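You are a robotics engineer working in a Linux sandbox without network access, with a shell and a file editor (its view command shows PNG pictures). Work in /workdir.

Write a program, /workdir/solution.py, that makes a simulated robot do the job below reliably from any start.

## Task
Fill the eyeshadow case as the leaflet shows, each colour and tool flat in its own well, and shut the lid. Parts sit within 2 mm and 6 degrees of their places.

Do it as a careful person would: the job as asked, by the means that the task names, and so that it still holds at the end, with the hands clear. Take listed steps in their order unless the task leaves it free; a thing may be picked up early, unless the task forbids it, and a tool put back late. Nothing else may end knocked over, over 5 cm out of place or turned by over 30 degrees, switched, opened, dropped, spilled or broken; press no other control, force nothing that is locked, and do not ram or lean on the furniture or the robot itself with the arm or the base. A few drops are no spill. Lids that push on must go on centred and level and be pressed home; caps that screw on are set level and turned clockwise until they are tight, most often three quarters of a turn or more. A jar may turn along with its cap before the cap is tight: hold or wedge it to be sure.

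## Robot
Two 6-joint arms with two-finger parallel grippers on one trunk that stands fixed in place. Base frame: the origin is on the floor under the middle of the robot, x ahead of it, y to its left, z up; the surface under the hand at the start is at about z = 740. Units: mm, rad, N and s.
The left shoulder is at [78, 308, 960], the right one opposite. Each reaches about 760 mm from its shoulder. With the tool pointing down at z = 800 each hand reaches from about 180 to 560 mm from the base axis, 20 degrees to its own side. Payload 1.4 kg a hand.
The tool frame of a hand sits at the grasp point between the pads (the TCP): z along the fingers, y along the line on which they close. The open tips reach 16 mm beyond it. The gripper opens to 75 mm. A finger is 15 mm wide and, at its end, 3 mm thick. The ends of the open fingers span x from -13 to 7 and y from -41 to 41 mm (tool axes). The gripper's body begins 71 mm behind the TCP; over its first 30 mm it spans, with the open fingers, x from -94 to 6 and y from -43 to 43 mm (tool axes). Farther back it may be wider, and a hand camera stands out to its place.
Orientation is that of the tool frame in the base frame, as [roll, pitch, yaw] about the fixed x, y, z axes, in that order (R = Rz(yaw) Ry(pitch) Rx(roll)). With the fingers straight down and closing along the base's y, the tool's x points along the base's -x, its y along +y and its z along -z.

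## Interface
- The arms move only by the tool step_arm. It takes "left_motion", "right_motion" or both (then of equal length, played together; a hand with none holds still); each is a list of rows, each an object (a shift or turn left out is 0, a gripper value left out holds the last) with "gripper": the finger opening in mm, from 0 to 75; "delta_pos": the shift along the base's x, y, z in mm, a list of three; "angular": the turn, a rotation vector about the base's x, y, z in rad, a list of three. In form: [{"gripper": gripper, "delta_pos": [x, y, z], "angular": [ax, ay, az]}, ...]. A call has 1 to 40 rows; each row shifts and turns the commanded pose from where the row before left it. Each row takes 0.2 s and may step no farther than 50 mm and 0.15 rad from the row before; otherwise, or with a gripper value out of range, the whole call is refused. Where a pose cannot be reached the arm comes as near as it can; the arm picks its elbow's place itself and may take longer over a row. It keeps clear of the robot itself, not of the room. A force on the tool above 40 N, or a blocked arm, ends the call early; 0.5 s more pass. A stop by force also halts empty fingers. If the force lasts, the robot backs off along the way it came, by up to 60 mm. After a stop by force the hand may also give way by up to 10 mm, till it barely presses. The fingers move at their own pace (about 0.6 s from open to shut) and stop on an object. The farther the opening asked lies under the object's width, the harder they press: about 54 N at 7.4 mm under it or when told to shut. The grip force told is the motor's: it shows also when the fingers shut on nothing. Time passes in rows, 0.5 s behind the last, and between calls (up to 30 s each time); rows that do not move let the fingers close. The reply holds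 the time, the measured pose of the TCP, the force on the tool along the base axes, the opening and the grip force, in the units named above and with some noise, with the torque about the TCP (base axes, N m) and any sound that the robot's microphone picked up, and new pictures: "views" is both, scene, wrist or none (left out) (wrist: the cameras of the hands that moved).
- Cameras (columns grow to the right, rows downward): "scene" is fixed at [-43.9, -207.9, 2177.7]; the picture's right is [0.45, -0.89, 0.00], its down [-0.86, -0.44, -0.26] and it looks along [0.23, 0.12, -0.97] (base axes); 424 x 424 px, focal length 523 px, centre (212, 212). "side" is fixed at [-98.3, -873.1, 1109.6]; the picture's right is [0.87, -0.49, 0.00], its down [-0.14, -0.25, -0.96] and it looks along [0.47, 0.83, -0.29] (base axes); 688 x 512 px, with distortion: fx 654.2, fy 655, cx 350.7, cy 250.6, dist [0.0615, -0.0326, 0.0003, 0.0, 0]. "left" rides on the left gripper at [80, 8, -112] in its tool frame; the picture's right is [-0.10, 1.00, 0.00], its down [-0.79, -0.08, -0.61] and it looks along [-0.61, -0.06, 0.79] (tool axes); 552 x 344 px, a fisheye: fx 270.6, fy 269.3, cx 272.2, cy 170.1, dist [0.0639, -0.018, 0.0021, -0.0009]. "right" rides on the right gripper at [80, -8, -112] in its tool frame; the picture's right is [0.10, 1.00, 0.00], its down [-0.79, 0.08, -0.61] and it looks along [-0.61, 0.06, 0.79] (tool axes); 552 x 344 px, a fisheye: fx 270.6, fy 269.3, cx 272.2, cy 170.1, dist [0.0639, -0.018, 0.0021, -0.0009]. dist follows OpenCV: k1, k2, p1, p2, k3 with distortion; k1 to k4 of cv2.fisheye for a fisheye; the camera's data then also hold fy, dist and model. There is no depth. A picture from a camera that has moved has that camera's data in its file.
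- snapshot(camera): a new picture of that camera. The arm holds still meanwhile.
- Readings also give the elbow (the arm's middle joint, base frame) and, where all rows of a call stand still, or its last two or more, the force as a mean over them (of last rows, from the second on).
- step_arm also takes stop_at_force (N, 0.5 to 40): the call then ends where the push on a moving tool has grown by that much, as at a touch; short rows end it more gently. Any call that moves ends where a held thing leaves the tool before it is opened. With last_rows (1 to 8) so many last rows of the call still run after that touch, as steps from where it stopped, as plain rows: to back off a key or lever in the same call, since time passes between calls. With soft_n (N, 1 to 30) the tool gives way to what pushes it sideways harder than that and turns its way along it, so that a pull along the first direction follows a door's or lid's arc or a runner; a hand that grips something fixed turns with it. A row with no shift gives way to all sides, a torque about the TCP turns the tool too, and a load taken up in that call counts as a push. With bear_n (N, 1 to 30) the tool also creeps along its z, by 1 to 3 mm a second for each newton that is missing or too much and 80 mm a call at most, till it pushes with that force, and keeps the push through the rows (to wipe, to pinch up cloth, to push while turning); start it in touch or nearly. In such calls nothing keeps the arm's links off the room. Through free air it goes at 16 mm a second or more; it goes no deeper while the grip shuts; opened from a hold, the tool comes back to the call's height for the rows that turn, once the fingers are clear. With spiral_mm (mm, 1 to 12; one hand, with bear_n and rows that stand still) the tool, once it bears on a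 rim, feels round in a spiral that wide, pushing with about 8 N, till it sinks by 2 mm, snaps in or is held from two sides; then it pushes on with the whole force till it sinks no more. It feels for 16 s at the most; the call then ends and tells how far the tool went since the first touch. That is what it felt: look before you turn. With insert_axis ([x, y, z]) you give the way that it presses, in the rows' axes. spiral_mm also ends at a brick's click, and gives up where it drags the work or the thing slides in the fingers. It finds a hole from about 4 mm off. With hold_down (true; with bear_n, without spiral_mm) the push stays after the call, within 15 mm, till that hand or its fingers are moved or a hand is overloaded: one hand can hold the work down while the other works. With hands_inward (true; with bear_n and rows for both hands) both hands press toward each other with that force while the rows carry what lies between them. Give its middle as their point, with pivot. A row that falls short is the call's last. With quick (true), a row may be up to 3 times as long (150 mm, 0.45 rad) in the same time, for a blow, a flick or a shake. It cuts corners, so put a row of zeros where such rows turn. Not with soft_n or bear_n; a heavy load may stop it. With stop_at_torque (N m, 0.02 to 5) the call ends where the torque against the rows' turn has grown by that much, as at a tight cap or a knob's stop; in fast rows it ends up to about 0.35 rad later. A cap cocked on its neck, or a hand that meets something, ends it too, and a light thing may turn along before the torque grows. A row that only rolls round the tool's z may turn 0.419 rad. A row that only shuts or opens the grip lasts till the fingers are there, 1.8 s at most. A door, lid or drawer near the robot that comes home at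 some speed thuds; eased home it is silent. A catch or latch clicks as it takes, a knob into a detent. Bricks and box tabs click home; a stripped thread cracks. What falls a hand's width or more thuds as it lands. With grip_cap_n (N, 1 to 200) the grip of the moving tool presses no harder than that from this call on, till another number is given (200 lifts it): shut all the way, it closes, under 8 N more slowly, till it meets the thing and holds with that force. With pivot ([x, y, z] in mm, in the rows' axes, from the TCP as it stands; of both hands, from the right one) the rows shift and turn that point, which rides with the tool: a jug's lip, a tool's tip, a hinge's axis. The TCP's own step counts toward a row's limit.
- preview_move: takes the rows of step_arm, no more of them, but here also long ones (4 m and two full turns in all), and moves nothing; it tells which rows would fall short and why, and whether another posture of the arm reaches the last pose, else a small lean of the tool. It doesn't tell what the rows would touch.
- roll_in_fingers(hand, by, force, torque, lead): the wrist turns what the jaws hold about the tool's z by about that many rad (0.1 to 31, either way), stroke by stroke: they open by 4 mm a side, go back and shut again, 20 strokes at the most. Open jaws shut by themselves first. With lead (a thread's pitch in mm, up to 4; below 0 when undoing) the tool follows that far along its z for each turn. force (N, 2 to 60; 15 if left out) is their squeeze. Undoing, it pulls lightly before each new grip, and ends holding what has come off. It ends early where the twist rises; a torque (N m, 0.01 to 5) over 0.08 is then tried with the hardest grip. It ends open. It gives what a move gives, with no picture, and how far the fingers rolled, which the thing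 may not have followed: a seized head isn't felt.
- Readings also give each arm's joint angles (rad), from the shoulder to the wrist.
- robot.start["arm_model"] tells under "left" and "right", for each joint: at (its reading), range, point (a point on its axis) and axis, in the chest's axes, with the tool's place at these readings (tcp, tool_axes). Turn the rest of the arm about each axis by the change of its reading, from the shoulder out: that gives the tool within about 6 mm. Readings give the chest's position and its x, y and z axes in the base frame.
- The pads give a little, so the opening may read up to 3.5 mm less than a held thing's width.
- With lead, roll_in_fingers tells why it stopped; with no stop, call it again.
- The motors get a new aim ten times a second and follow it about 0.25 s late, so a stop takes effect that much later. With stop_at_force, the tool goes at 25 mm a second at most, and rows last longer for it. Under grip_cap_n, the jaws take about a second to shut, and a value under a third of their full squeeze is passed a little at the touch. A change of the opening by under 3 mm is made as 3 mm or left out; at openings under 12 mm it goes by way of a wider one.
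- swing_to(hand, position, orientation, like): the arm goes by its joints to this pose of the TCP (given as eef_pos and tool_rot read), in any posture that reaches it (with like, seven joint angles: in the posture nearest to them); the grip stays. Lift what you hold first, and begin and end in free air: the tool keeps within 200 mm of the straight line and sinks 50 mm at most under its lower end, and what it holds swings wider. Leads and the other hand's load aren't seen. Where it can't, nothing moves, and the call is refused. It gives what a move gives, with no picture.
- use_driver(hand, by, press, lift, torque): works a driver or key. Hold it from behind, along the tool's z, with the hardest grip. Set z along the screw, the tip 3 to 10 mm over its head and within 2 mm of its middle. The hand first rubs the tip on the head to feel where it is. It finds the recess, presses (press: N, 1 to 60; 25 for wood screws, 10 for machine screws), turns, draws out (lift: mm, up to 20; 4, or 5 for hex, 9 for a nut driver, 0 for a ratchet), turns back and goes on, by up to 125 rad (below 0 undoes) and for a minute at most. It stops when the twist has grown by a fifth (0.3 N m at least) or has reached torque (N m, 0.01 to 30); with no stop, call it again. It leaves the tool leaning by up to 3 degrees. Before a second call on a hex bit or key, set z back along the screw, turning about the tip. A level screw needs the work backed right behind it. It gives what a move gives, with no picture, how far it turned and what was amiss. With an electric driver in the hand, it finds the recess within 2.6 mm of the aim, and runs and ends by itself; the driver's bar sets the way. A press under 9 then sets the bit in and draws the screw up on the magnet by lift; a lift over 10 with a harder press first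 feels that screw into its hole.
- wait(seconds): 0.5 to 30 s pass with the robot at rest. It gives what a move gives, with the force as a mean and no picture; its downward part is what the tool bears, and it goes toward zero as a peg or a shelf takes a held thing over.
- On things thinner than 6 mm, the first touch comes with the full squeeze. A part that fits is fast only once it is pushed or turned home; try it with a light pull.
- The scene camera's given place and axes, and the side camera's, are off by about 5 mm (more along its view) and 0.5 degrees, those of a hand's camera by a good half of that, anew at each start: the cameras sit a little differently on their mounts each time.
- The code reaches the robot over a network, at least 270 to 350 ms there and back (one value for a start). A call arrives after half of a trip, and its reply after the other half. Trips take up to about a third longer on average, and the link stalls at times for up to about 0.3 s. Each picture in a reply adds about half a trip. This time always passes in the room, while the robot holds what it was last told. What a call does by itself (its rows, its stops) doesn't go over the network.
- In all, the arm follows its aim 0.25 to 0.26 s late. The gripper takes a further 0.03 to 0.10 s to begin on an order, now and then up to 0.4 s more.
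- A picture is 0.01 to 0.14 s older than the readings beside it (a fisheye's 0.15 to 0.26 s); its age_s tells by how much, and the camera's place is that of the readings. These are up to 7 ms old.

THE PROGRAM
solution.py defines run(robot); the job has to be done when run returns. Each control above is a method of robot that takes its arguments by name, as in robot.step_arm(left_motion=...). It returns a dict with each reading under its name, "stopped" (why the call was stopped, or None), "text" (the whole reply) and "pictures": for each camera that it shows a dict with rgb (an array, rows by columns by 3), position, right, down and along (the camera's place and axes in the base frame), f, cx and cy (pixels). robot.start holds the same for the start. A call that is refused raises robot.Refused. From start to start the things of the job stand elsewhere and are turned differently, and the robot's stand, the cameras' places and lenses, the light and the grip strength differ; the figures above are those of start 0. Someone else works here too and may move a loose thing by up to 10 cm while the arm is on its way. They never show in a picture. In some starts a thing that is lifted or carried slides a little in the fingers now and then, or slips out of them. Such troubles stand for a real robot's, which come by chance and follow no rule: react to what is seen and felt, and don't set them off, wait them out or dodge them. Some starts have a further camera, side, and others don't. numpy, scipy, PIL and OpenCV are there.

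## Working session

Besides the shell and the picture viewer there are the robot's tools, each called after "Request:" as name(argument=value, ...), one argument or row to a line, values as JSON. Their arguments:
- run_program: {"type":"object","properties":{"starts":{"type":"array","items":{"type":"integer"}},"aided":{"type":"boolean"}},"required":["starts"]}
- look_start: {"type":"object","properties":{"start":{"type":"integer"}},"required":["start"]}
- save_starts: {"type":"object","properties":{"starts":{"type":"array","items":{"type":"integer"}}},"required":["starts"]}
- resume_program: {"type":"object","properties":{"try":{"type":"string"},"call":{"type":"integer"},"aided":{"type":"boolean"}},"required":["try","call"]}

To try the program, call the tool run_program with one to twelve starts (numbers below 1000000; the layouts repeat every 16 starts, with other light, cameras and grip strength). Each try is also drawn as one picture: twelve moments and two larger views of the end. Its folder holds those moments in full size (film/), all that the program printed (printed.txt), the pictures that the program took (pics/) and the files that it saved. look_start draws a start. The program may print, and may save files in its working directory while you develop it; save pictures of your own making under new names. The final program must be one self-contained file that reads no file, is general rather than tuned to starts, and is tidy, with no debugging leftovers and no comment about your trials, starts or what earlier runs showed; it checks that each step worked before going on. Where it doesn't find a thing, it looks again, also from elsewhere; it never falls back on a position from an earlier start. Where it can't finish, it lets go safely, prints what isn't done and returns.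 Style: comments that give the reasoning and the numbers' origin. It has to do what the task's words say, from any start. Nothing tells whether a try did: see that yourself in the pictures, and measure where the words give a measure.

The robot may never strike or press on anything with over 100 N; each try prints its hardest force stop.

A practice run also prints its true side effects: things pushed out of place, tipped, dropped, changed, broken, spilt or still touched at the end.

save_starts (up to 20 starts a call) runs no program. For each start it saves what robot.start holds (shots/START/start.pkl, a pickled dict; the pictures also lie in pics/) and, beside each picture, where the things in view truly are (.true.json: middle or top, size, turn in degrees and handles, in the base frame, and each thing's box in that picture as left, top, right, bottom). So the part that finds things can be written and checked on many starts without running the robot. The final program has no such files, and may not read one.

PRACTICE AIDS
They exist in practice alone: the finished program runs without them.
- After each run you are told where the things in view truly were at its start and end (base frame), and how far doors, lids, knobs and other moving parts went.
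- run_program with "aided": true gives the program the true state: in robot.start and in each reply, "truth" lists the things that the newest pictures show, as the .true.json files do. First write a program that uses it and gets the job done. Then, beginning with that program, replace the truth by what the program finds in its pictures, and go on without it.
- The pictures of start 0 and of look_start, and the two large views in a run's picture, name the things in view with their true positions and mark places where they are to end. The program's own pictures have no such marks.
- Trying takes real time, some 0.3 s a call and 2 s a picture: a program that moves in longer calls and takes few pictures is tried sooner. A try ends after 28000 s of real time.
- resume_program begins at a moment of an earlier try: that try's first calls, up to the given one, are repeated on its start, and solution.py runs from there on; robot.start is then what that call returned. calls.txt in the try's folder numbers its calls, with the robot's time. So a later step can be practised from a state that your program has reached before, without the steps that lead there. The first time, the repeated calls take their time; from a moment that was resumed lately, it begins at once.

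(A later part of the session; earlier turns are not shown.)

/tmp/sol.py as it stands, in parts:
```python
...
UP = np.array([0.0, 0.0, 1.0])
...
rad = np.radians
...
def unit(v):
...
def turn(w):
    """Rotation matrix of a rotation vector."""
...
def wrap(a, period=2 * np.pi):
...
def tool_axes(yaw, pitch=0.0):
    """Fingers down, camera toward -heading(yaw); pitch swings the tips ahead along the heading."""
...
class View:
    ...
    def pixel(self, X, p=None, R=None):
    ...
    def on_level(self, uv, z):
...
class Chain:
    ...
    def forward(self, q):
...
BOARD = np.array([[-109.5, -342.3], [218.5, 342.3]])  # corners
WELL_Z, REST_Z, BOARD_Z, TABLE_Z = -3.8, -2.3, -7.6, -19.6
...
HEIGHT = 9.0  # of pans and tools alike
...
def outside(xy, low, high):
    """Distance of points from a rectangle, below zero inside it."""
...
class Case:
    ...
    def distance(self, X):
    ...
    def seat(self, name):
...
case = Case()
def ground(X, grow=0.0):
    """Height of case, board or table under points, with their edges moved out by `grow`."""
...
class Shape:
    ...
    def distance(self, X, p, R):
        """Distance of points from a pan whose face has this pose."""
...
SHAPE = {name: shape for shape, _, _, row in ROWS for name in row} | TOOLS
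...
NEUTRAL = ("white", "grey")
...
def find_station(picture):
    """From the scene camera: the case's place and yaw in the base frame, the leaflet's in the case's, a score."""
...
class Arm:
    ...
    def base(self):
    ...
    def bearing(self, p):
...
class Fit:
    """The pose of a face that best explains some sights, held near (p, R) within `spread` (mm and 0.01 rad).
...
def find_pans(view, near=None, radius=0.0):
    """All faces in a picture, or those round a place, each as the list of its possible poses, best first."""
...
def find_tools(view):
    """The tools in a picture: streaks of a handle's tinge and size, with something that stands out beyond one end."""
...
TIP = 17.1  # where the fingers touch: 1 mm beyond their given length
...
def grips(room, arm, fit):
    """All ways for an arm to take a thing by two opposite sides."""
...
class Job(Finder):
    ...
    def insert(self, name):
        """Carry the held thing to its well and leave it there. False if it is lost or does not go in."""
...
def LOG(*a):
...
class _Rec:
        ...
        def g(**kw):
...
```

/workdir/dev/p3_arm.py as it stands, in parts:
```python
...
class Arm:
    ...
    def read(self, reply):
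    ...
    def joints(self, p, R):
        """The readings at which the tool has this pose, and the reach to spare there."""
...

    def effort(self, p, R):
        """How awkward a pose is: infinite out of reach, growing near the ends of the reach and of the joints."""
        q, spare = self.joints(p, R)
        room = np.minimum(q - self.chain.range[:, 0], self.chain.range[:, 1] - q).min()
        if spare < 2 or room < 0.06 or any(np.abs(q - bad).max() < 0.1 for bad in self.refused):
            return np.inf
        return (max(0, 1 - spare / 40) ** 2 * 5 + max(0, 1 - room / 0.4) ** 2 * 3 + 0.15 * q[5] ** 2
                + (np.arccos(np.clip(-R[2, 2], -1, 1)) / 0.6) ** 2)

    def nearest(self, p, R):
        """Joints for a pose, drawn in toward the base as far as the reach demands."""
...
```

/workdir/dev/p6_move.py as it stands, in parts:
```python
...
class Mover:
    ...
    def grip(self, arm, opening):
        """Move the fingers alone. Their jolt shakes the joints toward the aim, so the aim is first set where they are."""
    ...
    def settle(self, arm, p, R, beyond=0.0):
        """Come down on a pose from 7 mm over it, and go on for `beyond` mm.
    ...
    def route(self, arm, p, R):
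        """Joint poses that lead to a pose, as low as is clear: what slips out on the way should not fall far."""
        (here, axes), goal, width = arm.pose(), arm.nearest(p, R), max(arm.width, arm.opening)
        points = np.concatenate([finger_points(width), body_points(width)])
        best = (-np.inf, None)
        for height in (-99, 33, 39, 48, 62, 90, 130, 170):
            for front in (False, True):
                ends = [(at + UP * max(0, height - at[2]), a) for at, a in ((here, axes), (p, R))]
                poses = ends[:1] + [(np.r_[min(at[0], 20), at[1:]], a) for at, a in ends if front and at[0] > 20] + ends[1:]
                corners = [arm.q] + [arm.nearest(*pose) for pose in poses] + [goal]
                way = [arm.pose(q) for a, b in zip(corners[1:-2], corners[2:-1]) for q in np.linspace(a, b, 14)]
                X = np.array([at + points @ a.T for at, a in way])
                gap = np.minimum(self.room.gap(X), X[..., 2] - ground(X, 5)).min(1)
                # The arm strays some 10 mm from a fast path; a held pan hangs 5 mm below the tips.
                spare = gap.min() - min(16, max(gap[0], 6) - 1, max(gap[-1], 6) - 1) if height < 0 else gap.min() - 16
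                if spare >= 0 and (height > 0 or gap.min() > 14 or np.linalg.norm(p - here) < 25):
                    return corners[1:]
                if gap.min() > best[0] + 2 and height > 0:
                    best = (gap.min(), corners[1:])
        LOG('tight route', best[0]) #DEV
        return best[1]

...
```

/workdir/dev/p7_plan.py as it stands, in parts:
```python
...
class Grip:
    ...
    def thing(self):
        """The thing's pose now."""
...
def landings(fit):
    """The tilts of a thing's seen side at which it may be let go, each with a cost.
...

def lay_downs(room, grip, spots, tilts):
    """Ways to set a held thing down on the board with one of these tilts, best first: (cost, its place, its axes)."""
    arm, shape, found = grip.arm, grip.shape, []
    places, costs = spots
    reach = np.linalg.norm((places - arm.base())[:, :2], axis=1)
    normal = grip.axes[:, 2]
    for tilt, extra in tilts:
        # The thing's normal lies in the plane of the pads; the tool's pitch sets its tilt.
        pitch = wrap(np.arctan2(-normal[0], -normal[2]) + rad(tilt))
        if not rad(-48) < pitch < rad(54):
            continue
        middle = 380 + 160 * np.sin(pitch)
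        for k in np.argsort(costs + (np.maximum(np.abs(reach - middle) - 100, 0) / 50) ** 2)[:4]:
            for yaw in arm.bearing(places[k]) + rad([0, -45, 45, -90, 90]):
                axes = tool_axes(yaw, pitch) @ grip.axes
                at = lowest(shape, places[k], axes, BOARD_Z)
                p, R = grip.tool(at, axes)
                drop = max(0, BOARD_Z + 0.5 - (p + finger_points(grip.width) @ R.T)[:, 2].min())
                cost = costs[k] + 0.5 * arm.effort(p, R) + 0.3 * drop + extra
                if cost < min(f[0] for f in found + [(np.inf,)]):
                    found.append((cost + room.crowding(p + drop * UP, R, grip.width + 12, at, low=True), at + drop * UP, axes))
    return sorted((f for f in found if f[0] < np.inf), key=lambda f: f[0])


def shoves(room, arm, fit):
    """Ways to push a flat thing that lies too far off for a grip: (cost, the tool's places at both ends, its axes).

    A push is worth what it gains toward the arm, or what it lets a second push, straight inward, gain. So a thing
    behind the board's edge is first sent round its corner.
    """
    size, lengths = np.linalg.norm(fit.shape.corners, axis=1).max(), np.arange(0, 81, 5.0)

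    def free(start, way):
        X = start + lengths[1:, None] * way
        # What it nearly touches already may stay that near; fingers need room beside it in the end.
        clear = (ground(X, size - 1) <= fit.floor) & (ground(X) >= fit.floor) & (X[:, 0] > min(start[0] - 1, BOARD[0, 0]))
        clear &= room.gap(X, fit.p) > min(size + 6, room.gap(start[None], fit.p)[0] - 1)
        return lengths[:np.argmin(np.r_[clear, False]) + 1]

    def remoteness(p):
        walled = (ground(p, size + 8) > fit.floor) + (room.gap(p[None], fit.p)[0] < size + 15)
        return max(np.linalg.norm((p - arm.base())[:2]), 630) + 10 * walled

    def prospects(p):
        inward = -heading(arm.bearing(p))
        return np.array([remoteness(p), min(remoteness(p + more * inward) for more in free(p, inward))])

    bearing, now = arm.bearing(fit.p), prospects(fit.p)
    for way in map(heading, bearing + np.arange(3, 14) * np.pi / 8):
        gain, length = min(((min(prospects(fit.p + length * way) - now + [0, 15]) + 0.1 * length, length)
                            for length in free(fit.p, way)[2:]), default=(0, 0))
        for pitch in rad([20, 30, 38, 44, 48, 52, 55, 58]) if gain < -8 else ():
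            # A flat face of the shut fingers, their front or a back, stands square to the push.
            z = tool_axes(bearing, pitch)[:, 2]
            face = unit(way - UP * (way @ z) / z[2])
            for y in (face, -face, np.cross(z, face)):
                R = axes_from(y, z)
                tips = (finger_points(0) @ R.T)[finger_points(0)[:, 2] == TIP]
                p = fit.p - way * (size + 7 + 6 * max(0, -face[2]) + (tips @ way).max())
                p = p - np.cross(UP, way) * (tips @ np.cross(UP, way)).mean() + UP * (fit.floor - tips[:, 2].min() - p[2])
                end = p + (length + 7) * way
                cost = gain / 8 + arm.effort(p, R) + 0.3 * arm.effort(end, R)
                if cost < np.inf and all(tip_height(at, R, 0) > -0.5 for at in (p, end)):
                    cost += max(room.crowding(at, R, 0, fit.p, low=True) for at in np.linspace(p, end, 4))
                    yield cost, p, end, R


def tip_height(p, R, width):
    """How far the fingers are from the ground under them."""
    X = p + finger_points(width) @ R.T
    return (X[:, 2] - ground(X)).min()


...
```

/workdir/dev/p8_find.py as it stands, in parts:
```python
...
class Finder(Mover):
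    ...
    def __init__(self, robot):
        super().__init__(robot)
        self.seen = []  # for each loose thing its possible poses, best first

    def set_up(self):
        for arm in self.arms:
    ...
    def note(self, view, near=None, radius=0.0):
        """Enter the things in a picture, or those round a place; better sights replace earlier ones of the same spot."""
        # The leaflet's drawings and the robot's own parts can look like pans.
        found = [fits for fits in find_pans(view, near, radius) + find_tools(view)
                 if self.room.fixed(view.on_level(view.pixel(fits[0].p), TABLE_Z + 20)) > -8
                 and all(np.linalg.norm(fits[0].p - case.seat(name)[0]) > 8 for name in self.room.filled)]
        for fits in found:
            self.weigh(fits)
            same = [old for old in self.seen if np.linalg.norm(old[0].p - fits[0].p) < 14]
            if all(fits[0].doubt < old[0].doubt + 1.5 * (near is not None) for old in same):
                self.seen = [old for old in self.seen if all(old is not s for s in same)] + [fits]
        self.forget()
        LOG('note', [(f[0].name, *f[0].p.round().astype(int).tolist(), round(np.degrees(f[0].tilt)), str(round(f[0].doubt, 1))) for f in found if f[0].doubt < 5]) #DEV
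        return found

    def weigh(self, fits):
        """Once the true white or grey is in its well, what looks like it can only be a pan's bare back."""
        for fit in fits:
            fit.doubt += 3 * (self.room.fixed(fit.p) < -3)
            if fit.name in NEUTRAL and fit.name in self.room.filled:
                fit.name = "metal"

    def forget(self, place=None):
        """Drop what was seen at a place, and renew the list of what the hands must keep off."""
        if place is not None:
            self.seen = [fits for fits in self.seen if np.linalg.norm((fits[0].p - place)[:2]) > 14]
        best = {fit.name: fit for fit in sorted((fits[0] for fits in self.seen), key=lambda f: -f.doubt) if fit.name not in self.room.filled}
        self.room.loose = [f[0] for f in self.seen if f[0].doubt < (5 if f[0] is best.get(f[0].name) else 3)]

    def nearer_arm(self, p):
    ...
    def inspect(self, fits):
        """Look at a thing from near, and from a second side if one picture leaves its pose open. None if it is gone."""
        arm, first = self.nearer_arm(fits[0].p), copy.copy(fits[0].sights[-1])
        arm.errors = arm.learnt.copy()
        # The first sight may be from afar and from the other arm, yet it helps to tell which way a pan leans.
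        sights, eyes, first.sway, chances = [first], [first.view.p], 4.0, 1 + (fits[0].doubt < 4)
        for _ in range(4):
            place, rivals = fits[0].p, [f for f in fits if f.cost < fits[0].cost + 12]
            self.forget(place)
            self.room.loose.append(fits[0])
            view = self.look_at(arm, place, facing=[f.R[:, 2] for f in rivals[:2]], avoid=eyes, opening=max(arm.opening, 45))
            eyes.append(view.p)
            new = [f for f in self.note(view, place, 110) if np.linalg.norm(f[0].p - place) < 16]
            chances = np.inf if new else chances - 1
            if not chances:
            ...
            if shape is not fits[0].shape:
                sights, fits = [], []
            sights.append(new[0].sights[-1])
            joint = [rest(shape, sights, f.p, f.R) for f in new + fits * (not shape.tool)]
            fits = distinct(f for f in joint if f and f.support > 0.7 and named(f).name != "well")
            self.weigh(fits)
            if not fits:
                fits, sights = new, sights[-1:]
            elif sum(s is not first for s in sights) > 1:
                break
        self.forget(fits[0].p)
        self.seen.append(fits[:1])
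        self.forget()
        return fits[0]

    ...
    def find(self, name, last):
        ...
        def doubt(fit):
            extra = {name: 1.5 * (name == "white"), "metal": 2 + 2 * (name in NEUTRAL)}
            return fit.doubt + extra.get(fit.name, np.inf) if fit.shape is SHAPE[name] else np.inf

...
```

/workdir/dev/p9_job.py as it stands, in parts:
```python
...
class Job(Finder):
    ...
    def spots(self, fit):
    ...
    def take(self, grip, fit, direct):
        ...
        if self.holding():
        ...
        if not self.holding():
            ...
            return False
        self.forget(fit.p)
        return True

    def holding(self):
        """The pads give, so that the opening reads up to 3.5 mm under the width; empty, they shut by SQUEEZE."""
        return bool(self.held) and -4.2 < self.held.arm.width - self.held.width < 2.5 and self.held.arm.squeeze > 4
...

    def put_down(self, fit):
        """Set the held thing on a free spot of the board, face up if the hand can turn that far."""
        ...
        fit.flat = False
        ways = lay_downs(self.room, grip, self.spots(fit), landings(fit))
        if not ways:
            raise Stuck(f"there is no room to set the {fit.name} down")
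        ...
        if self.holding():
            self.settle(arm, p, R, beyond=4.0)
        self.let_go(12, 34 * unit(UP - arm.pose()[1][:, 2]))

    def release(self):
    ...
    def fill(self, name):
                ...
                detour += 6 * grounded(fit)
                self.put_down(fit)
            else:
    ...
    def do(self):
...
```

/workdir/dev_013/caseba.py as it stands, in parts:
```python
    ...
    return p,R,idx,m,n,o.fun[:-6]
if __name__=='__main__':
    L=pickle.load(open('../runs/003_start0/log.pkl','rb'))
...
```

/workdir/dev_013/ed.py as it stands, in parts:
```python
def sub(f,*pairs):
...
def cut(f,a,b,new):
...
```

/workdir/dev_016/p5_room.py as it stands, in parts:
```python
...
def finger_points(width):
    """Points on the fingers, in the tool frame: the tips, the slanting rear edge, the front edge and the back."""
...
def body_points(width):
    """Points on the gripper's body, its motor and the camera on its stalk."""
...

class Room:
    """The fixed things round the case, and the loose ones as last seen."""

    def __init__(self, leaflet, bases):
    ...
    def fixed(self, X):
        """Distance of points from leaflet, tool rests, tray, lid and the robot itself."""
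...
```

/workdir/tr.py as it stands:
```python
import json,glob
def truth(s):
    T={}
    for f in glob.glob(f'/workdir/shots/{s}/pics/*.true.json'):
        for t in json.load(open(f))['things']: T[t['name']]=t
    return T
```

View /workdir/v/a.png

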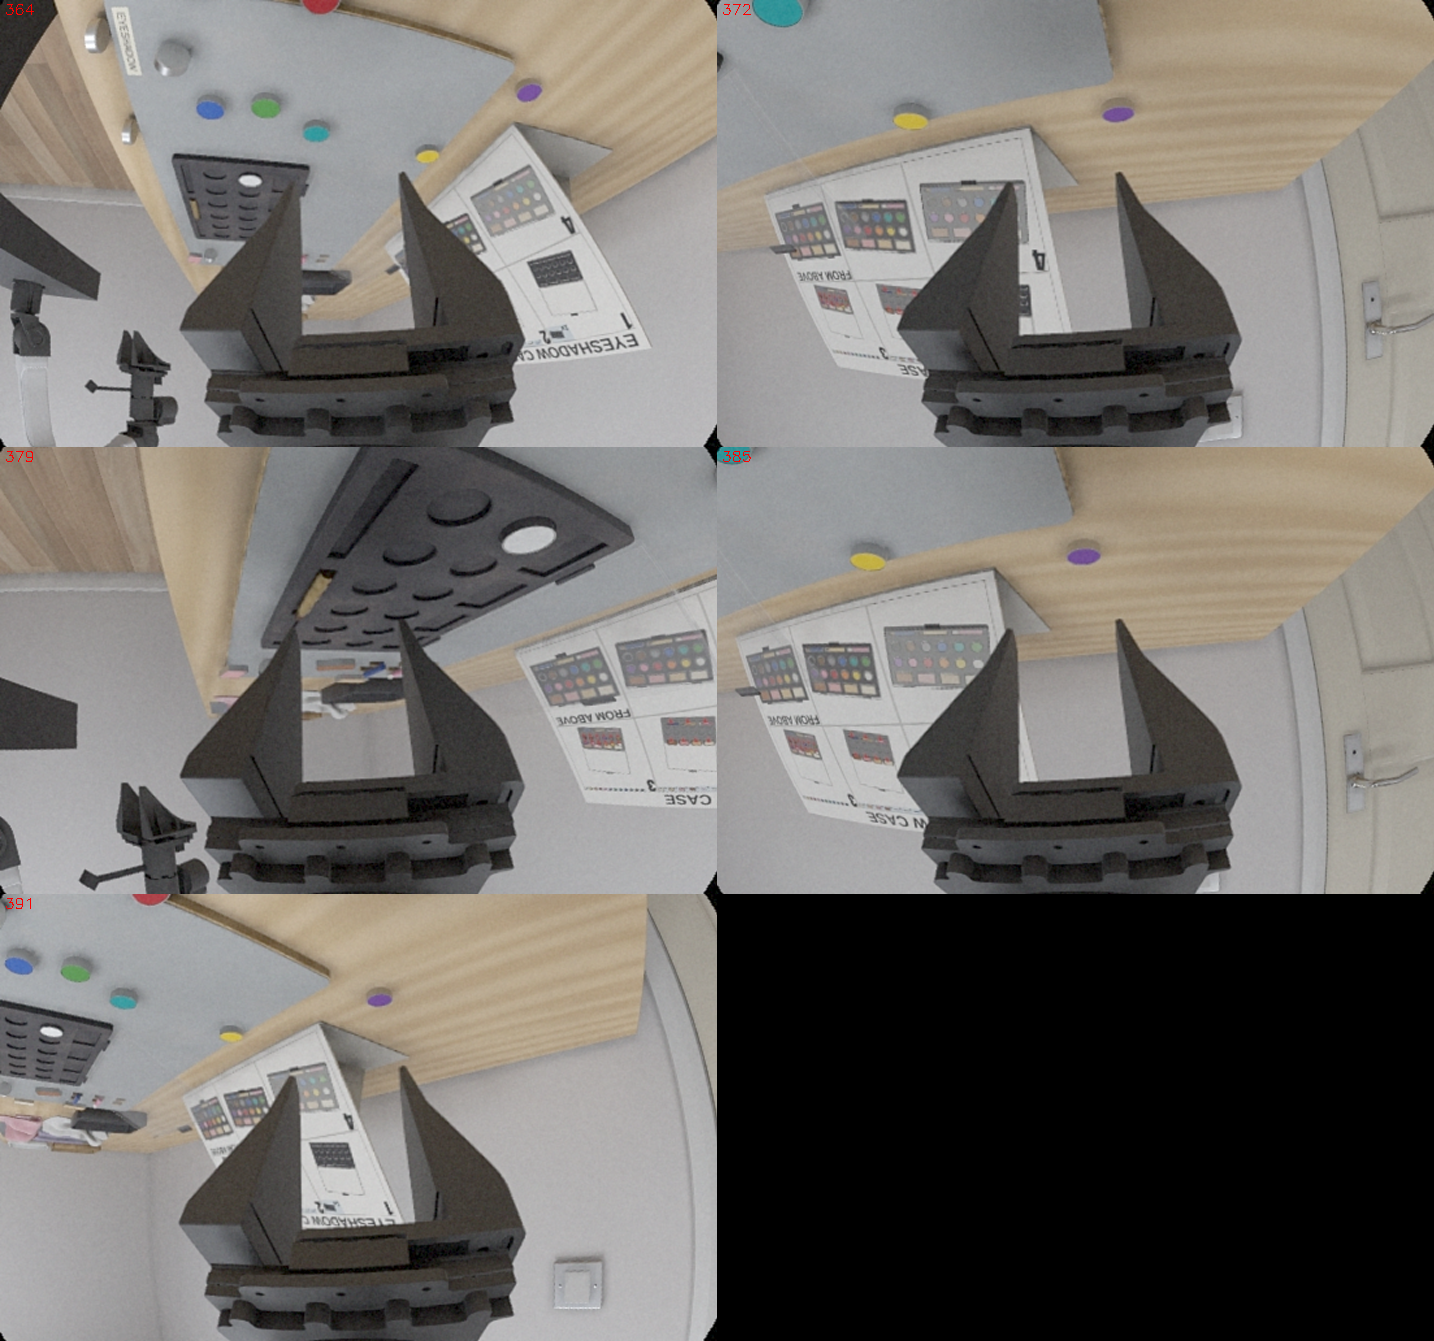

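```bash
cd /workdir/dev; cat t_plan.py; cat ed.py
```

```text
from lib import *
import json
sys.path.insert(0,'..')
from tr import truth
class FakeRobot: pass
for s in map(int,sys.argv[1:]):
    S=pickle.load(open(f'../shots/{s}/start.pkl','rb')); r=FakeRobot(); r.start=S; j=Job(r)
    p,yaw,leaf,sc=find_station(S['pictures']['scene'])
    for a in j.arms: a.origin,a.yaw=p,yaw
    j.room=Room(leaf,[a.base() for a in j.arms]); T=truth(s); F={}
    for n,t in T.items():
        n=n.replace(' eyeshadow pan','').replace('deep ','').replace(' pan',''); c=turn([0,0,-yaw])@(np.array(t['centre'])-p); c[2]+=.5
        if t['tilt']>3: continue
        f=Fit.__new__(Fit); f.shape=SHAPE[n]; f.R=turn([0,0,rad(t['yaw'])-yaw]); f.floor=BOARD_Z if c[2]>-10 else TABLE_Z; f.p=np.r_[c[:2],f.floor+9]; f.flat=True; f.name=n; f.tilt=0; F[n]=f
    for n,x in (('pencil',86.3),('applicator',131.8),('brush',177)):
        f=Fit.__new__(Fit); f.shape=SHAPE[n]; f.R=turn([0,0,-np.pi/2]); f.p=np.array([x,-236.5,6.7]); f.flat=True; f.floor=REST_Z; f.name=n; f.tilt=0; F[n]=f
    j.room.loose=list(F.values()); out=[]; t=time.time()
    for n in ORDER:
        if n in F:
            f=F[n]
            for _ in range(4):
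                c,g,d=j.plan(f,6)
                if g:
                    e=entries(j.room,g,n)[0] if d else None
                    out.append(f"{n[:3]}:{g.arm.name[0]}{g.kind[1]}{'' if d else '*'}"+(f"({g.cost:.0f}/{c:.0f})" if c>4 else '')+(f"d{e.dip:.1f}" if e and e.dip<2.6 else ''))
                if g and g.cost<=3: break
                w=min([(c,a,p0,e,R) for a in j.arms for c,p0,e,R in shoves(j.room,a,f)],key=lambda w:w[0],default=None)
                if not w or w[0]==np.inf: out.append(f'{n}:NONE{f.p.round()}'); break
                way=unit(w[3]-w[2]); L=np.linalg.norm(w[3]-w[2])-7
                out.append(f'[{n} {f.p[:2].round()} shove{(way*L)[:2].round()} c{w[0]:.1f} pitch{np.degrees(np.arccos(-w[4][2,2])):.0f} spare{w[1].joints(w[2],w[4])[1]:.0f}]'); f.p=f.p+way*L
            j.room.loose=[x for x in j.room.loose if x is not f]
        j.room.filled.append(n)
    print(s,p[:2].round(),f'{time.time()-t:.0f}s',' '.join(out))
def sub(f,*pairs):
    s=open(f).read()
    for a,b in zip(pairs[::2],pairs[1::2]):
        assert s.count(a)==1,(f,a,s.count(a)); s=s.replace(a,b)
    open(f,'w').write(s)
def cut(f,a,b,new):
    s=open(f).read(); i=s.index(a); j=s.index(b,i) if b else len(s); open(f,'w').write(s[:i]+new+s[j:])
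```

```bash
cd /workdir; cp -r dev dev_018; cd dev; cat > /tmp/e1.py <<'E'
from ed import *
# ---- the robot's own body
sub('p3_arm.py',
'''    def effort(self, p, R):
        """How awkward a pose is: infinite out of reach, growing near the ends of the reach and of the joints."""
        q, spare = self.joints(p, R)
        room = np.minimum(q - self.chain.range[:, 0], self.chain.range[:, 1] - q).min()
        if spare < 2 or room < 0.06 or any(np.abs(q - bad).max() < 0.1 for bad in self.refused):
            return np.inf
        return (max(0, 1 - spare / 40) ** 2 * 5 + max(0, 1 - room / 0.4) ** 2 * 3 + 0.15 * q[5] ** 2
                + (np.arccos(np.clip(-R[2, 2], -1, 1)) / 0.6) ** 2)
''',
'''    def leeway(self, q):
        """How far the hand is from where the robot, going by its readings, would refuse to take it.

        That is the plate on which the arms stand, their swivels and the post between them (sizes by preview_move).
        """
        p, R = self.chain.forward(q)
        x, y, z = (p + HAND @ R.T).T
        bx, by, bz = self.chain.base
        plate = outside(np.c_[x - bx, z - bz], np.array([-300, -300]), np.array([116, -58]))
        return min(plate.min(), np.hypot(x - bx, np.abs(y) - abs(by)).min() - 80, np.hypot(x, y).min() - 50)

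    def effort(self, p, R):
        """How awkward a pose is: infinite out of reach, growing near the ends of the reach and of the joints."""
        q, spare = self.joints(p, R)
        room = np.minimum(q - self.chain.range[:, 0], self.chain.range[:, 1] - q).min()
        if spare < 2 or room < 0.06 or any(np.abs(q - bad).max() < 0.1 for bad in self.refused):
            return np.inf
        leeway = self.leeway(q) if (turn(self.yaw * UP) @ p + self.origin)[0] < 380 else np.inf
        ends = np.maximum(0, 1 - np.array([spare / 40, room / 0.4, leeway / 30])) ** 2 @ [5, 3, 6]
        return ends + 0.15 * q[5] ** 2 + (np.arccos(np.clip(-R[2, 2], -1, 1)) / 0.6) ** 2 if leeway > 7 else np.inf
''')
sub('p5_room.py','''

class Room:''','''

HAND = np.concatenate([finger_points(50), body_points(50)])


class Room:''')
cut('p6_move.py','''        for height in (-99, 33''','''                # The arm strays some''','''        for height in (-99, 33, 39, 48, 62, 90, 130, 170):
            # It may have to keep in front of the lid, and away from the robot.
            for near, far in ((-np.inf, np.inf), (-np.inf, 20), (-40, 20)):
                ends = [(at + UP * max(0, height - at[2]), a) for at, a in ((here, axes), (p, R))]
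                between = [(np.r_[np.clip(at[0], near, far), at[1:]], a) for at, a in ends if not near < at[0] < far]
                corners = [arm.q] + [arm.nearest(*pose) for pose in ends[:1] + between + ends[1:]] + [goal]
                way = [q for a, b in zip(corners[1:-2], corners[2:-1]) for q in np.linspace(a, b, 14)]
                X = np.array([at + points @ a.T for at, a in map(arm.pose, way)])
                gap = np.minimum(self.room.gap(X), X[..., 2] - ground(X, 5)).min(1)
                gap = np.minimum(gap, [arm.leeway(q) + 9 for q in way])
''')
# ---- junk and duplicates
cut('p8_find.py','''        # The leaflet's drawings and the robot's own parts''','''        self.forget()
        LOG('note''','''        # The leaflet's drawings and the robot's own parts can look like pans.
        found = [fits for fits in find_pans(view, near, radius) + find_tools(view)
                 if self.room.fixed(view.on_level(view.pixel(fits[0].p), TABLE_Z + 20)) > -8 and not self.at_home(fits[0])]
        for fits in found:
            self.weigh(fits)
            # From behind, a pan on its rim mirrors other colours; that sight must not keep out the one of its face.
            same = [old for old in self.seen if np.linalg.norm(old[0].p - fits[0].p) < 14]
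            worse = [old for old in same if fits[0].doubt < old[0].doubt + 1.5 * (near is not None)]
            if all(old in worse or old[0].name != fits[0].name for old in same):
                self.seen = [old for old in self.seen if old not in worse] + [fits]
''')
cut('p8_find.py','''    def weigh(self, fits):''','''    def forget(''','''    def at_home(self, fit):
        """Whether a sight is of a thing that is known to be in its well."""
        view = fit.sights[-1].view
        spot = view.on_level(view.pixel(fit.p), WELL_Z + HEIGHT)
        return any(SHAPE[name].distance(spot, *case.seat(name)) < 1 + 6 * SHAPE[name].tool for name in self.room.filled)

    def weigh(self, fits):
        """Add to each sight what else is known."""
        for fit in fits:
            # Once the true white or grey is in its well, what looks like it can only be a pan's bare back.
            if fit.name in NEUTRAL and fit.name in self.room.filled:
                fit.name = "metal"
            # The case's dark slots make shapes of their own. Little lies on it but what has been carried there.
            unlikely = case.distance(fit.p) < 0 and (fit.name not in self.carried or fit.tilt > 0.9)
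            fit.doubt += 3 * (self.room.fixed(fit.p) < -3 or unlikely)

    def expect(self, fit, name, p, R):
        """Enter a thing where it has just been let go, to be looked for there first, and from its powder's side."""
        guess = copy.copy(fit)
        if fit.name == "metal":
            p, R = p - HEIGHT * R[:, 2], R * [1, -1, -1]
        guess.name, guess.p, guess.R, guess.sights, guess.doubt, guess.flat = name, p, R, [], 3.9, False
        self.seen.append([guess])
        self.forget()

''')
sub('p8_find.py','''        self.seen = []  # for each loose thing its possible poses, best first
''','''        self.seen = []  # for each loose thing its possible poses, best first
        self.carried = set()  # the names of those that have been picked up
''',
'''        arm, first = self.nearer_arm(fits[0].p), copy.copy(fits[0].sights[-1])
        arm.errors = arm.learnt.copy()
        # The first sight may be from afar and from the other arm, yet it helps to tell which way a pan leans.
        sights, eyes, first.sway, chances = [first], [first.view.p], 4.0, 1 + (fits[0].doubt < 4)
''','''        arm, earlier = self.nearer_arm(fits[0].p), [copy.copy(sight) for sight in fits[0].sights[-1:]]
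        arm.errors = arm.learnt.copy()
        # The earlier sight may be from afar and from the other arm, yet it helps to tell which way a pan leans.
        for sight in earlier:
            sight.sway = 4.0
        sights, eyes, chances = earlier[:], [sight.view.p for sight in earlier], 1 + (fits[0].doubt < 4)
''',
'''            elif sum(s is not first for s in sights) > 1:''','''            elif sum(s not in earlier for s in sights) > 1:''',
'''            extra = {name: 1.5 * (name == "white"), "metal": 2 + 2 * (name in NEUTRAL)}''',
'''            extra = {name: 1.5 * (name == "white"), "metal": max(2, fit.doubt - 0.5) + 2 * (name in NEUTRAL)}''')
sub('p9_job.py','''        self.forget(fit.p)
        return True

    def holding''','''        self.forget(fit.p)
        self.carried.add(fit.name)
        return True

    def holding''',
'''    def put_down(self, fit):''','''    def put_down(self, fit, name):''',
'''            self.settle(arm, p, R, beyond=4.0)
        self.let_go''','''            self.settle(arm, p, R, beyond=4.0)
            self.expect(fit, name, *grip.thing())
        self.let_go''',
'''self.put_down(fit)''','''self.put_down(fit, name)''')
sub('p7_plan.py','''        for k in np.argsort(costs + (np.maximum(np.abs(reach - middle) - 100, 0) / 50) ** 2)[:4]:
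''','''        for tried, k in enumerate(np.argsort(costs + (np.maximum(np.abs(reach - middle) - 100, 0) / 50) ** 2)[:most]):
            if tried >= 4 and any(f[0] < np.inf for f in found):
                break
''','''def lay_downs(room, grip, spots, tilts):
    """Ways to set a held thing down on the board with one of these tilts, best first: (cost, its place, its axes)."""
''','''def lay_downs(room, grip, spots, tilts, most=4):
    """Ways to set a held thing down on the board with one of these tilts, best first: (cost, its place, its axes).

    Of the free spots the best four are tried, or up to `most` if those won't do.
    """
''')
sub('p9_job.py','''self.spots(fit), landings(fit))
        if not ways:''','''self.spots(fit), landings(fit), most=80)
        if not ways:''')
E
python3 /tmp/e1.py 2>&1 || (cd /workdir/dev; PYTHONSAFEPATH= python3 -c "exec(open('/tmp/e1.py').read())"); grep -n "def leeway" p3_arm.py
```

```text
Traceback (most recent call last):
  File "/tmp/e1.py", line 1, in <module>
    from ed import *
ModuleNotFoundError: No module named 'ed'
159:    def leeway(self, q):
```

```bash
cd /workdir/dev; cat > t_far.py <<'E'
from lib import *
sys.path.insert(0,'..')
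from tr import truth
class FakeRobot: pass
def setup(s):
    S=pickle.load(open(f'../shots/{s}/start.pkl','rb')); r=FakeRobot(); r.start=S; j=Job(r)
    p,yaw,leaf,sc=find_station(S['pictures']['scene'])
    for a in j.arms: a.origin,a.yaw=p,yaw
    j.room=Room(leaf,[a.base() for a in j.arms]); T=truth(s); F={}
    for n,t in T.items():
        n=n.replace(' eyeshadow pan','').replace('deep ','').replace(' pan',''); c=turn([0,0,-yaw])@(np.array(t['centre'])-p); c[2]+=.5
        if t['tilt']>3: continue
        f=Fit.__new__(Fit); f.shape=SHAPE[n]; f.R=turn([0,0,rad(t['yaw'])-yaw]); f.floor=BOARD_Z if c[2]>-10 else TABLE_Z; f.p=np.r_[c[:2],f.floor+9]; f.flat=True; f.name=n; f.tilt=0; F[n]=f
    return j,F
if __name__=='__main__':
  for s in range(16):
    j,F=setup(s)
    for n,f in F.items():
        a=min(j.arms,key=lambda a:np.linalg.norm((f.p-a.base())[:2])); r=np.linalg.norm((f.p-a.base())[:2])
        if r>615:
            c=min([g.cost for g in grips(j.room,a,f)],default=np.inf)
            print(s,n,f.p.round(),'r',round(r),'bearing',round(np.degrees(a.bearing(f.p))),'edge',round(float(outside(f.p,*BOARD))),'leaflet gap',round(float(j.room.fixed(f.p))),'grip',round(c,1))
E
python3 t_far.py
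```

```text
1 purple [310. 225. -11.] r 662 bearing -15 edge 92 leaflet gap 23 grip 7.9
2 yellow [314. 265. -11.] r 702 bearing -4 edge 95 leaflet gap 67 grip inf
9 yellow [293. 290. -11.] r 636 bearing -11 edge 74 leaflet gap 92 grip 1.6
10 yellow [193. 189.   1.] r 667 bearing -20 edge -26 leaflet gap 54 grip 2.4
10 purple [249. 307. -11.] r 693 bearing -9 edge 31 leaflet gap 48 grip inf
11 grey [297. 238. -11.] r 675 bearing -2 edge 78 leaflet gap 98 grip 6.2
13 purple [185. 177.   1.] r 624 bearing -27 edge -34 leaflet gap 42 grip 1.5
13 grey [286. 244. -11.] r 693 bearing -18 edge 68 leaflet gap 102 grip inf
```

```bash
cd /workdir/dev; cat > t_tmp.py <<'E'
from t_far import *
j,F=setup(10); f=F['purple']; a=j.arms[0]; print(a.base(),j.room.leaflet)
for y in (290,307,325,340,350,360,370,380):
    row=[]
    for x in (200,210,220,226,232.5,236,240,245,250,260):
        f.p=np.array([x,y,-10.6])
        if outside(f.p,*BOARD)<13.4: row.append('      --      '); continue
        g=min(grips(j.room,a,f),key=lambda g:g.cost,default=None)
        row.append(f'{np.linalg.norm((f.p-a.base())[:2]):.0f}:'+(f'{g.cost:4.1f} p{g.kind[1]:3d} ' if g else ' inf      '))
    print(y,'|'.join(row))
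E
python3 t_tmp.py
```

```text
[-435.8   412.38  159.6 ] (array([284.,  48.,   0.]), np.float64(0.04))
290       --      |      --      |      --      |      --      |679:10.9 p 47 |683:10.5 p 47 |687: 9.4 p 47 |692: inf      |697: inf      |706: inf      
307       --      |      --      |      --      |      --      |677:10.3 p 47 |680: 9.9 p 47 |684: 8.7 p 47 |689: inf      |694: inf      |704: inf      
325       --      |      --      |      --      |      --      |674: 9.8 p 47 |677: 8.5 p 47 |681: 7.2 p 47 |686: 6.2 p 50 |691: 6.2 p 50 |701: inf      
340       --      |      --      |      --      |      --      |672: 7.5 p 47 |676: 7.1 p 47 |680: 6.9 p 47 |685: 5.9 p 50 |690: 5.8 p 50 |700: inf      
350       --      |      --      |      --      |      --      |671: 6.8 p 43 |675: 6.9 p 47 |679: 6.7 p 47 |684: 5.7 p 50 |689: 5.6 p 50 |699: inf      
360 638: inf      |648: inf      |658:10.7 p 47 |664: 7.2 p 43 |670: 6.3 p 47 |674: 4.8 p 50 |678: 3.1 p 50 |683: 3.7 p 50 |688: 4.5 p 50 |698: 6.4 p 50 
370 637: 4.3 p 50 |647: 4.5 p 50 |657: 5.3 p 50 |663: 5.0 p 43 |670: 4.9 p 50 |673: 4.7 p 47 |677: 3.1 p 50 |682: 3.6 p 50 |687: 4.4 p 50 |697: 6.3 p 50 
380 637: 1.6 p 43 |647: 2.0 p 47 |657: 2.1 p 47 |663: 2.3 p 50 |669: 2.5 p 50 |673: 2.7 p 50 |677: 3.0 p 50 |682: 3.6 p 50 |687: 4.3 p 50 |697: 6.2 p 50 
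```

```bash
cd /workdir/dev; grep -h -A3 " shove " ../runs/017_start{50,59,61}/log.txt | grep -v settle | cut -c1-200; cat > /tmp/e2.py <<'E'
from ed import *
cut('p7_plan.py','def shoves(','def tip_height(','''def shoves(room, arm, fit):
    """Ways to push a flat thing that lies too far off for a grip: (cost, the tool's places at both ends, its axes).

    A push is worth as much as it eases the grip. The farthest things can only be pushed aslant, from their side.
    """
    size, lengths = np.linalg.norm(fit.shape.corners, axis=1).max(), np.arange(0, 81, 5.0)
    # The edges of the shut fingers over their last 30 mm.
    edges = np.array([[x, side * (2.8 + 0.155 * up), TIP - up] for up in range(30) for x in (6.2, -4.3 - 0.74 * up) for side in (-1, 1)])

    def free(way):
        X = fit.p + lengths[1:, None] * way
        # What it nearly touches already may stay that near; fingers need room beside it in the end.
        clear = (ground(X, size) <= fit.floor) & (ground(X) >= fit.floor) & (X[:, 0] > min(fit.p[0] - 1, BOARD[0, 0]))
        clear &= room.gap(X, fit.p) > min(size + 6, room.gap(fit.p[None], fit.p)[0] - 1)
        return lengths[:np.argmin(np.r_[clear, False]) + 1]

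    def trouble(shift):
        moved, others = copy.copy(fit), copy.copy(room)
        moved.p, others.loose = fit.p + shift, [f for f in room.loose if np.linalg.norm(f.p - fit.p) > 14]
        remote = max(0, np.linalg.norm((moved.p - arm.base())[:2]) - 630)
        return min([grip.cost for grip in grips(others, arm, moved)] + [14]) + remote / 10

    bearing, now = arm.bearing(fit.p), trouble(np.zeros(3))
    for way in map(heading, bearing + np.pi + rad([0, -22, 22, -45, 45, -60, 60, -72, 72, -84, 84])):
        aside, starts = np.cross(UP, way), []
        for pitch in rad([20, 30, 38, 44, 48, 51, 53, 55, 58]):
            # A flat face of the fingers, their front or a back, stands square to the push.
            z = tool_axes(bearing, pitch)[:, 2]
            face = unit(way - UP * (way @ z) / z[2])
            for R in (axes_from(y, z) for y in (face, -face, np.cross(z, face))):
                # Of that face only the strip below the thing's top can push: its middle is set 7 mm from the thing.
                X = edges @ R.T
                X = X[X[:, 2] < X[:, 2].min() + HEIGHT]
                strip = (X @ aside)[X @ way > (X @ way).max() - 1.5]
                p = fit.p - way * (size + 7 + (X @ way).max()) - aside * (strip.min() + strip.max()) / 2
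                p[2] = fit.floor - X[:, 2].min()
                cost = arm.effort(p, R) + 0.2 * max(0, 16 - np.ptp(strip))
                starts += [(cost, p, R)] * int(cost < np.inf and tip_height(p, R, 0) > -0.5)
        gains = [(trouble(length * way) - now + 0.02 * length, length) for length in free(way)[:1:-2] if starts]
        for gain, length in sorted(gains)[:2]:
            for cost, p, R in starts if gain < -1 else ():
                end = p + (length + 7) * way
                if tip_height(end, R, 0) > -0.5:
                    crowding = max(room.crowding(at, R, 0, fit.p, low=True) for at in np.linspace(p, end, 4))
                    yield gain + cost + crowding + 0.3 * arm.effort(end, R), p, end, R


''')
E
python3 -c "exec(open('/tmp/e2.py').read())"; cat > t_tmp.py <<'E'
from t_far import *
for s,n in ((1,'purple'),(2,'yellow'),(10,'purple'),(11,'grey'),(13,'grey')):
    j,F=setup(s); f=F[n]; a=j.arms[0]; j.room.loose=list(F.values())
    for _ in range(4):
        g=min(grips(j.room,a,f),key=lambda g:g.cost,default=None); print(s,n,f.p.round(),'r',round(np.linalg.norm((f.p-a.base())[:2])),'grip',g and (round(g.cost,1),g.kind))
        if g and g.cost<=3: break
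        t=time.time(); W=sorted([w for w in shoves(j.room,a,f) if w[0]<np.inf],key=lambda w:w[0])
        for c,p,e,R in W[:3]:
            way=unit(e-p); L=np.linalg.norm(e-p)-7
            print('    ',f'c{c:.1f} L{L:.0f} dir{np.degrees(wrap(np.arctan2(way[1],way[0])-a.bearing(f.p)-np.pi)):.0f} pitch{np.degrees(np.arccos(-R[2,2])):.0f} spare{a.joints(p,R)[1]:.0f} roll{np.degrees(a.joints(p,R)[0][5]):.0f} crowd{j.room.crowding(p,R,0,f.p,low=True):.1f} {time.time()-t:.1f}s',len(W))
        if not W: break
        c,p,e,R=W[0]; f.p=f.p+unit(e-p)*(np.linalg.norm(e-p)-7)
E
python3 t_tmp.py
```

```text
99 350 shove -0.26 [319.82 249.56 -10.62] [333.33 249.32  -6.87] [261.62 255.79  -6.87] [ 0.78 -0.07 -0.62] [-0.61  0.06 -0.79] 15.31
103 371 shoved [ 3.33 -4.05 -0.69] [ 3.01 -0.52  2.25]
106 379 note ((yellow 259 256 -11 0 2.7))
--
79 258 shove 0.04 [295.82 238.91 -10.59] [310.57 237.4   -5.35] [273.6  238.76  -5.35] [ 0.69 -0.03 -0.72] [ 0.72 -0.03  0.69] 28.18
82 273 shoved [ 1.15 -2.76 -1.53] [3.86 0.05 0.54]
85 281 note ((purple 202 172 1 0 1.7) (grey 264 241 -11 1 3.7))
--
110 326 shove 3.98 [279.01 256.57 -10.6 ] [292.18 253.57  -6.87] [247.22 267.25  -6.87] [ 0.75 -0.23 -0.62] [-0.59  0.18 -0.79] 5.06
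113 345 shoved [-1.61 -3.97 -3.7 ] [ 2.09 -2.13 -1.69]
116 353 note ((purple 175 196 1 0 1.6) (yellow 180 306 1 0 1.7) (grey 236 272 -11 0 1.6))
--
120 364 shove 2.57 [242.33 266.83 -10.61] [233.75 241.42  -3.46] [225.41 328.02  -3.46] [ 0.66 -0.2  -0.72] [0.74 0.3  0.6 ] 20.19
123 379 shoved [ 1.5  -4.97  0.52] [-1.2   1.51 -2.19]
127 387 note ((grey 245 304 -11 0 2.1) (purple 174 197 1 0 1.4) (yellow 179 306 1 0 1.6))
1 purple [310. 225. -11.] r 662 grip (np.float64(7.9), (0, 47))
     c-2.8 L40 dir0 pitch44 spare17 roll87 crowd1.8 13.9s 19
     c-2.8 L50 dir0 pitch44 spare17 roll87 crowd1.8 13.9s 19
     c-1.2 L40 dir0 pitch51 spare32 roll87 crowd4.2 13.9s 19
1 purple [272. 236. -11.] r 622 grip (np.float64(1.4), (0, 38))
2 yellow [314. 265. -11.] r 702 grip None
10 purple [249. 307. -11.] r 693 grip None
     c-6.3 L80 dir-60 pitch53 spare4 roll-43 crowd0.2 6.2s 42
     c-5.8 L80 dir-72 pitch53 spare14 roll-58 crowd0.5 6.2s 42
     c-5.7 L80 dir-72 pitch51 spare9 roll-59 crowd0.0 6.2s 42
10 purple [220. 381. -11.] r 657 grip (np.float64(2.2), (0, 47))
11 grey [297. 238. -11.] r 675 grip (np.float64(6.2), (0, 47))
     c-1.4 L55 dir0 pitch44 spare3 roll-87 crowd0.0 14.5s 11
     c-1.3 L45 dir-0 pitch44 spare3 roll-87 crowd0.0 14.5s 11
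     c0.1 L80 dir-60 pitch48 spare9 roll-46 crowd0.0 14.5s 11
11 grey [242. 240. -11.] r 620 grip (np.float64(1.4), (0, 38))
13 grey [286. 244. -11.] r 693 grip None
     c-6.7 L55 dir0 pitch53 spare5 roll88 crowd0.0 9.0s 27
     c-5.7 L45 dir0 pitch53 spare5 roll88 crowd0.0 9.0s 27
     c-3.6 L55 dir0 pitch55 spare8 roll88 crowd0.0 9.0s 27
13 grey [234. 261. -11.] r 638 grip (np.float64(2.0), (0, 43))
```

```bash
cd /workdir/dev; cat > /tmp/e3.py <<'E'
from ed import *
sub('p7_plan.py','''                # Of that face only the strip below the thing's top can push: its middle is set 7 mm from the thing.
''','''                # Of that face only the strip below the thing's top can push, so its middle has to meet the thing.
''','''                p = fit.p - way * (size + 7 + (X @ way).max()) - aside * (strip.min() + strip.max()) / 2
                p[2] = fit.floor - X[:, 2].min()
                cost = arm.effort(p, R) + 0.2 * max(0, 16 - np.ptp(strip))
                starts += [(cost, p, R)] * int(cost < np.inf and tip_height(p, R, 0) > -0.5)
''','''                # If the reach is short, a face that overhangs may come down on the thing's far edge.
                for gap in (7, 1, -4) if face[2] < -0.5 else (7,):
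                    p = fit.p - way * (size + gap + (X @ way).max()) - aside * (strip.min() + strip.max()) / 2
                    p[2] = fit.floor - X[:, 2].min()
                    cost = arm.effort(p, R) + 0.2 * max(0, 16 - np.ptp(strip)) + 0.25 * (7 - gap)
                    starts += [(cost, p, R, gap)] * int(cost < np.inf and tip_height(p, R, 0) > -0.5)
''','''            for cost, p, R in starts if gain < -1 else ():
                end = p + (length + 7) * way
''','''            for cost, p, R, gap in starts if gain < -1 else ():
                end = p + (length + gap) * way
''')
E
python3 -c "exec(open('/tmp/e3.py').read())"; python3 t_tmp.py
```

```text
1 purple [310. 225. -11.] r 662 grip (np.float64(7.9), (0, 47))
     c-2.8 L40 dir0 pitch44 spare17 roll87 crowd1.8 8.8s 91
     c-2.8 L50 dir0 pitch44 spare17 roll87 crowd1.8 8.8s 91
     c-1.5 L34 dir-0 pitch51 spare38 roll87 crowd2.6 8.8s 91
1 purple [272. 236. -11.] r 622 grip (np.float64(1.4), (0, 38))
2 yellow [314. 265. -11.] r 702 grip None
     c-7.6 L69 dir0 pitch51 spare4 roll88 crowd0.0 9.3s 14
     c-7.4 L59 dir0 pitch51 spare4 roll88 crowd0.0 9.3s 14
     c-6.4 L74 dir0 pitch53 spare3 roll88 crowd0.0 9.3s 14
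2 yellow [245. 270. -11.] r 633 grip (np.float64(1.6), (0, 43))
10 purple [249. 307. -11.] r 693 grip None
     c-6.3 L80 dir-60 pitch53 spare4 roll-43 crowd0.2 5.9s 109
     c-5.8 L80 dir-72 pitch53 spare14 roll-58 crowd0.5 5.9s 109
     c-5.7 L80 dir-72 pitch51 spare9 roll-59 crowd0.0 5.9s 109
10 purple [220. 381. -11.] r 657 grip (np.float64(2.2), (0, 47))
11 grey [297. 238. -11.] r 675 grip (np.float64(6.2), (0, 47))
     c-1.4 L55 dir0 pitch44 spare3 roll-87 crowd0.0 12.6s 52
     c-1.3 L45 dir-0 pitch44 spare3 roll-87 crowd0.0 12.6s 52
     c-1.2 L49 dir0 pitch44 spare9 roll-87 crowd0.0 12.6s 52
11 grey [242. 240. -11.] r 620 grip (np.float64(1.4), (0, 38))
13 grey [286. 244. -11.] r 693 grip None
     c-7.9 L49 dir0 pitch51 spare8 roll88 crowd0.0 11.3s 73
     c-7.5 L44 dir0 pitch51 spare13 roll88 crowd0.5 11.3s 73
     c-6.9 L44 dir0 pitch48 spare6 roll87 crowd0.0 11.3s 73
13 grey [240. 259. -11.] r 644 grip (np.float64(1.9), (0, 43))
```

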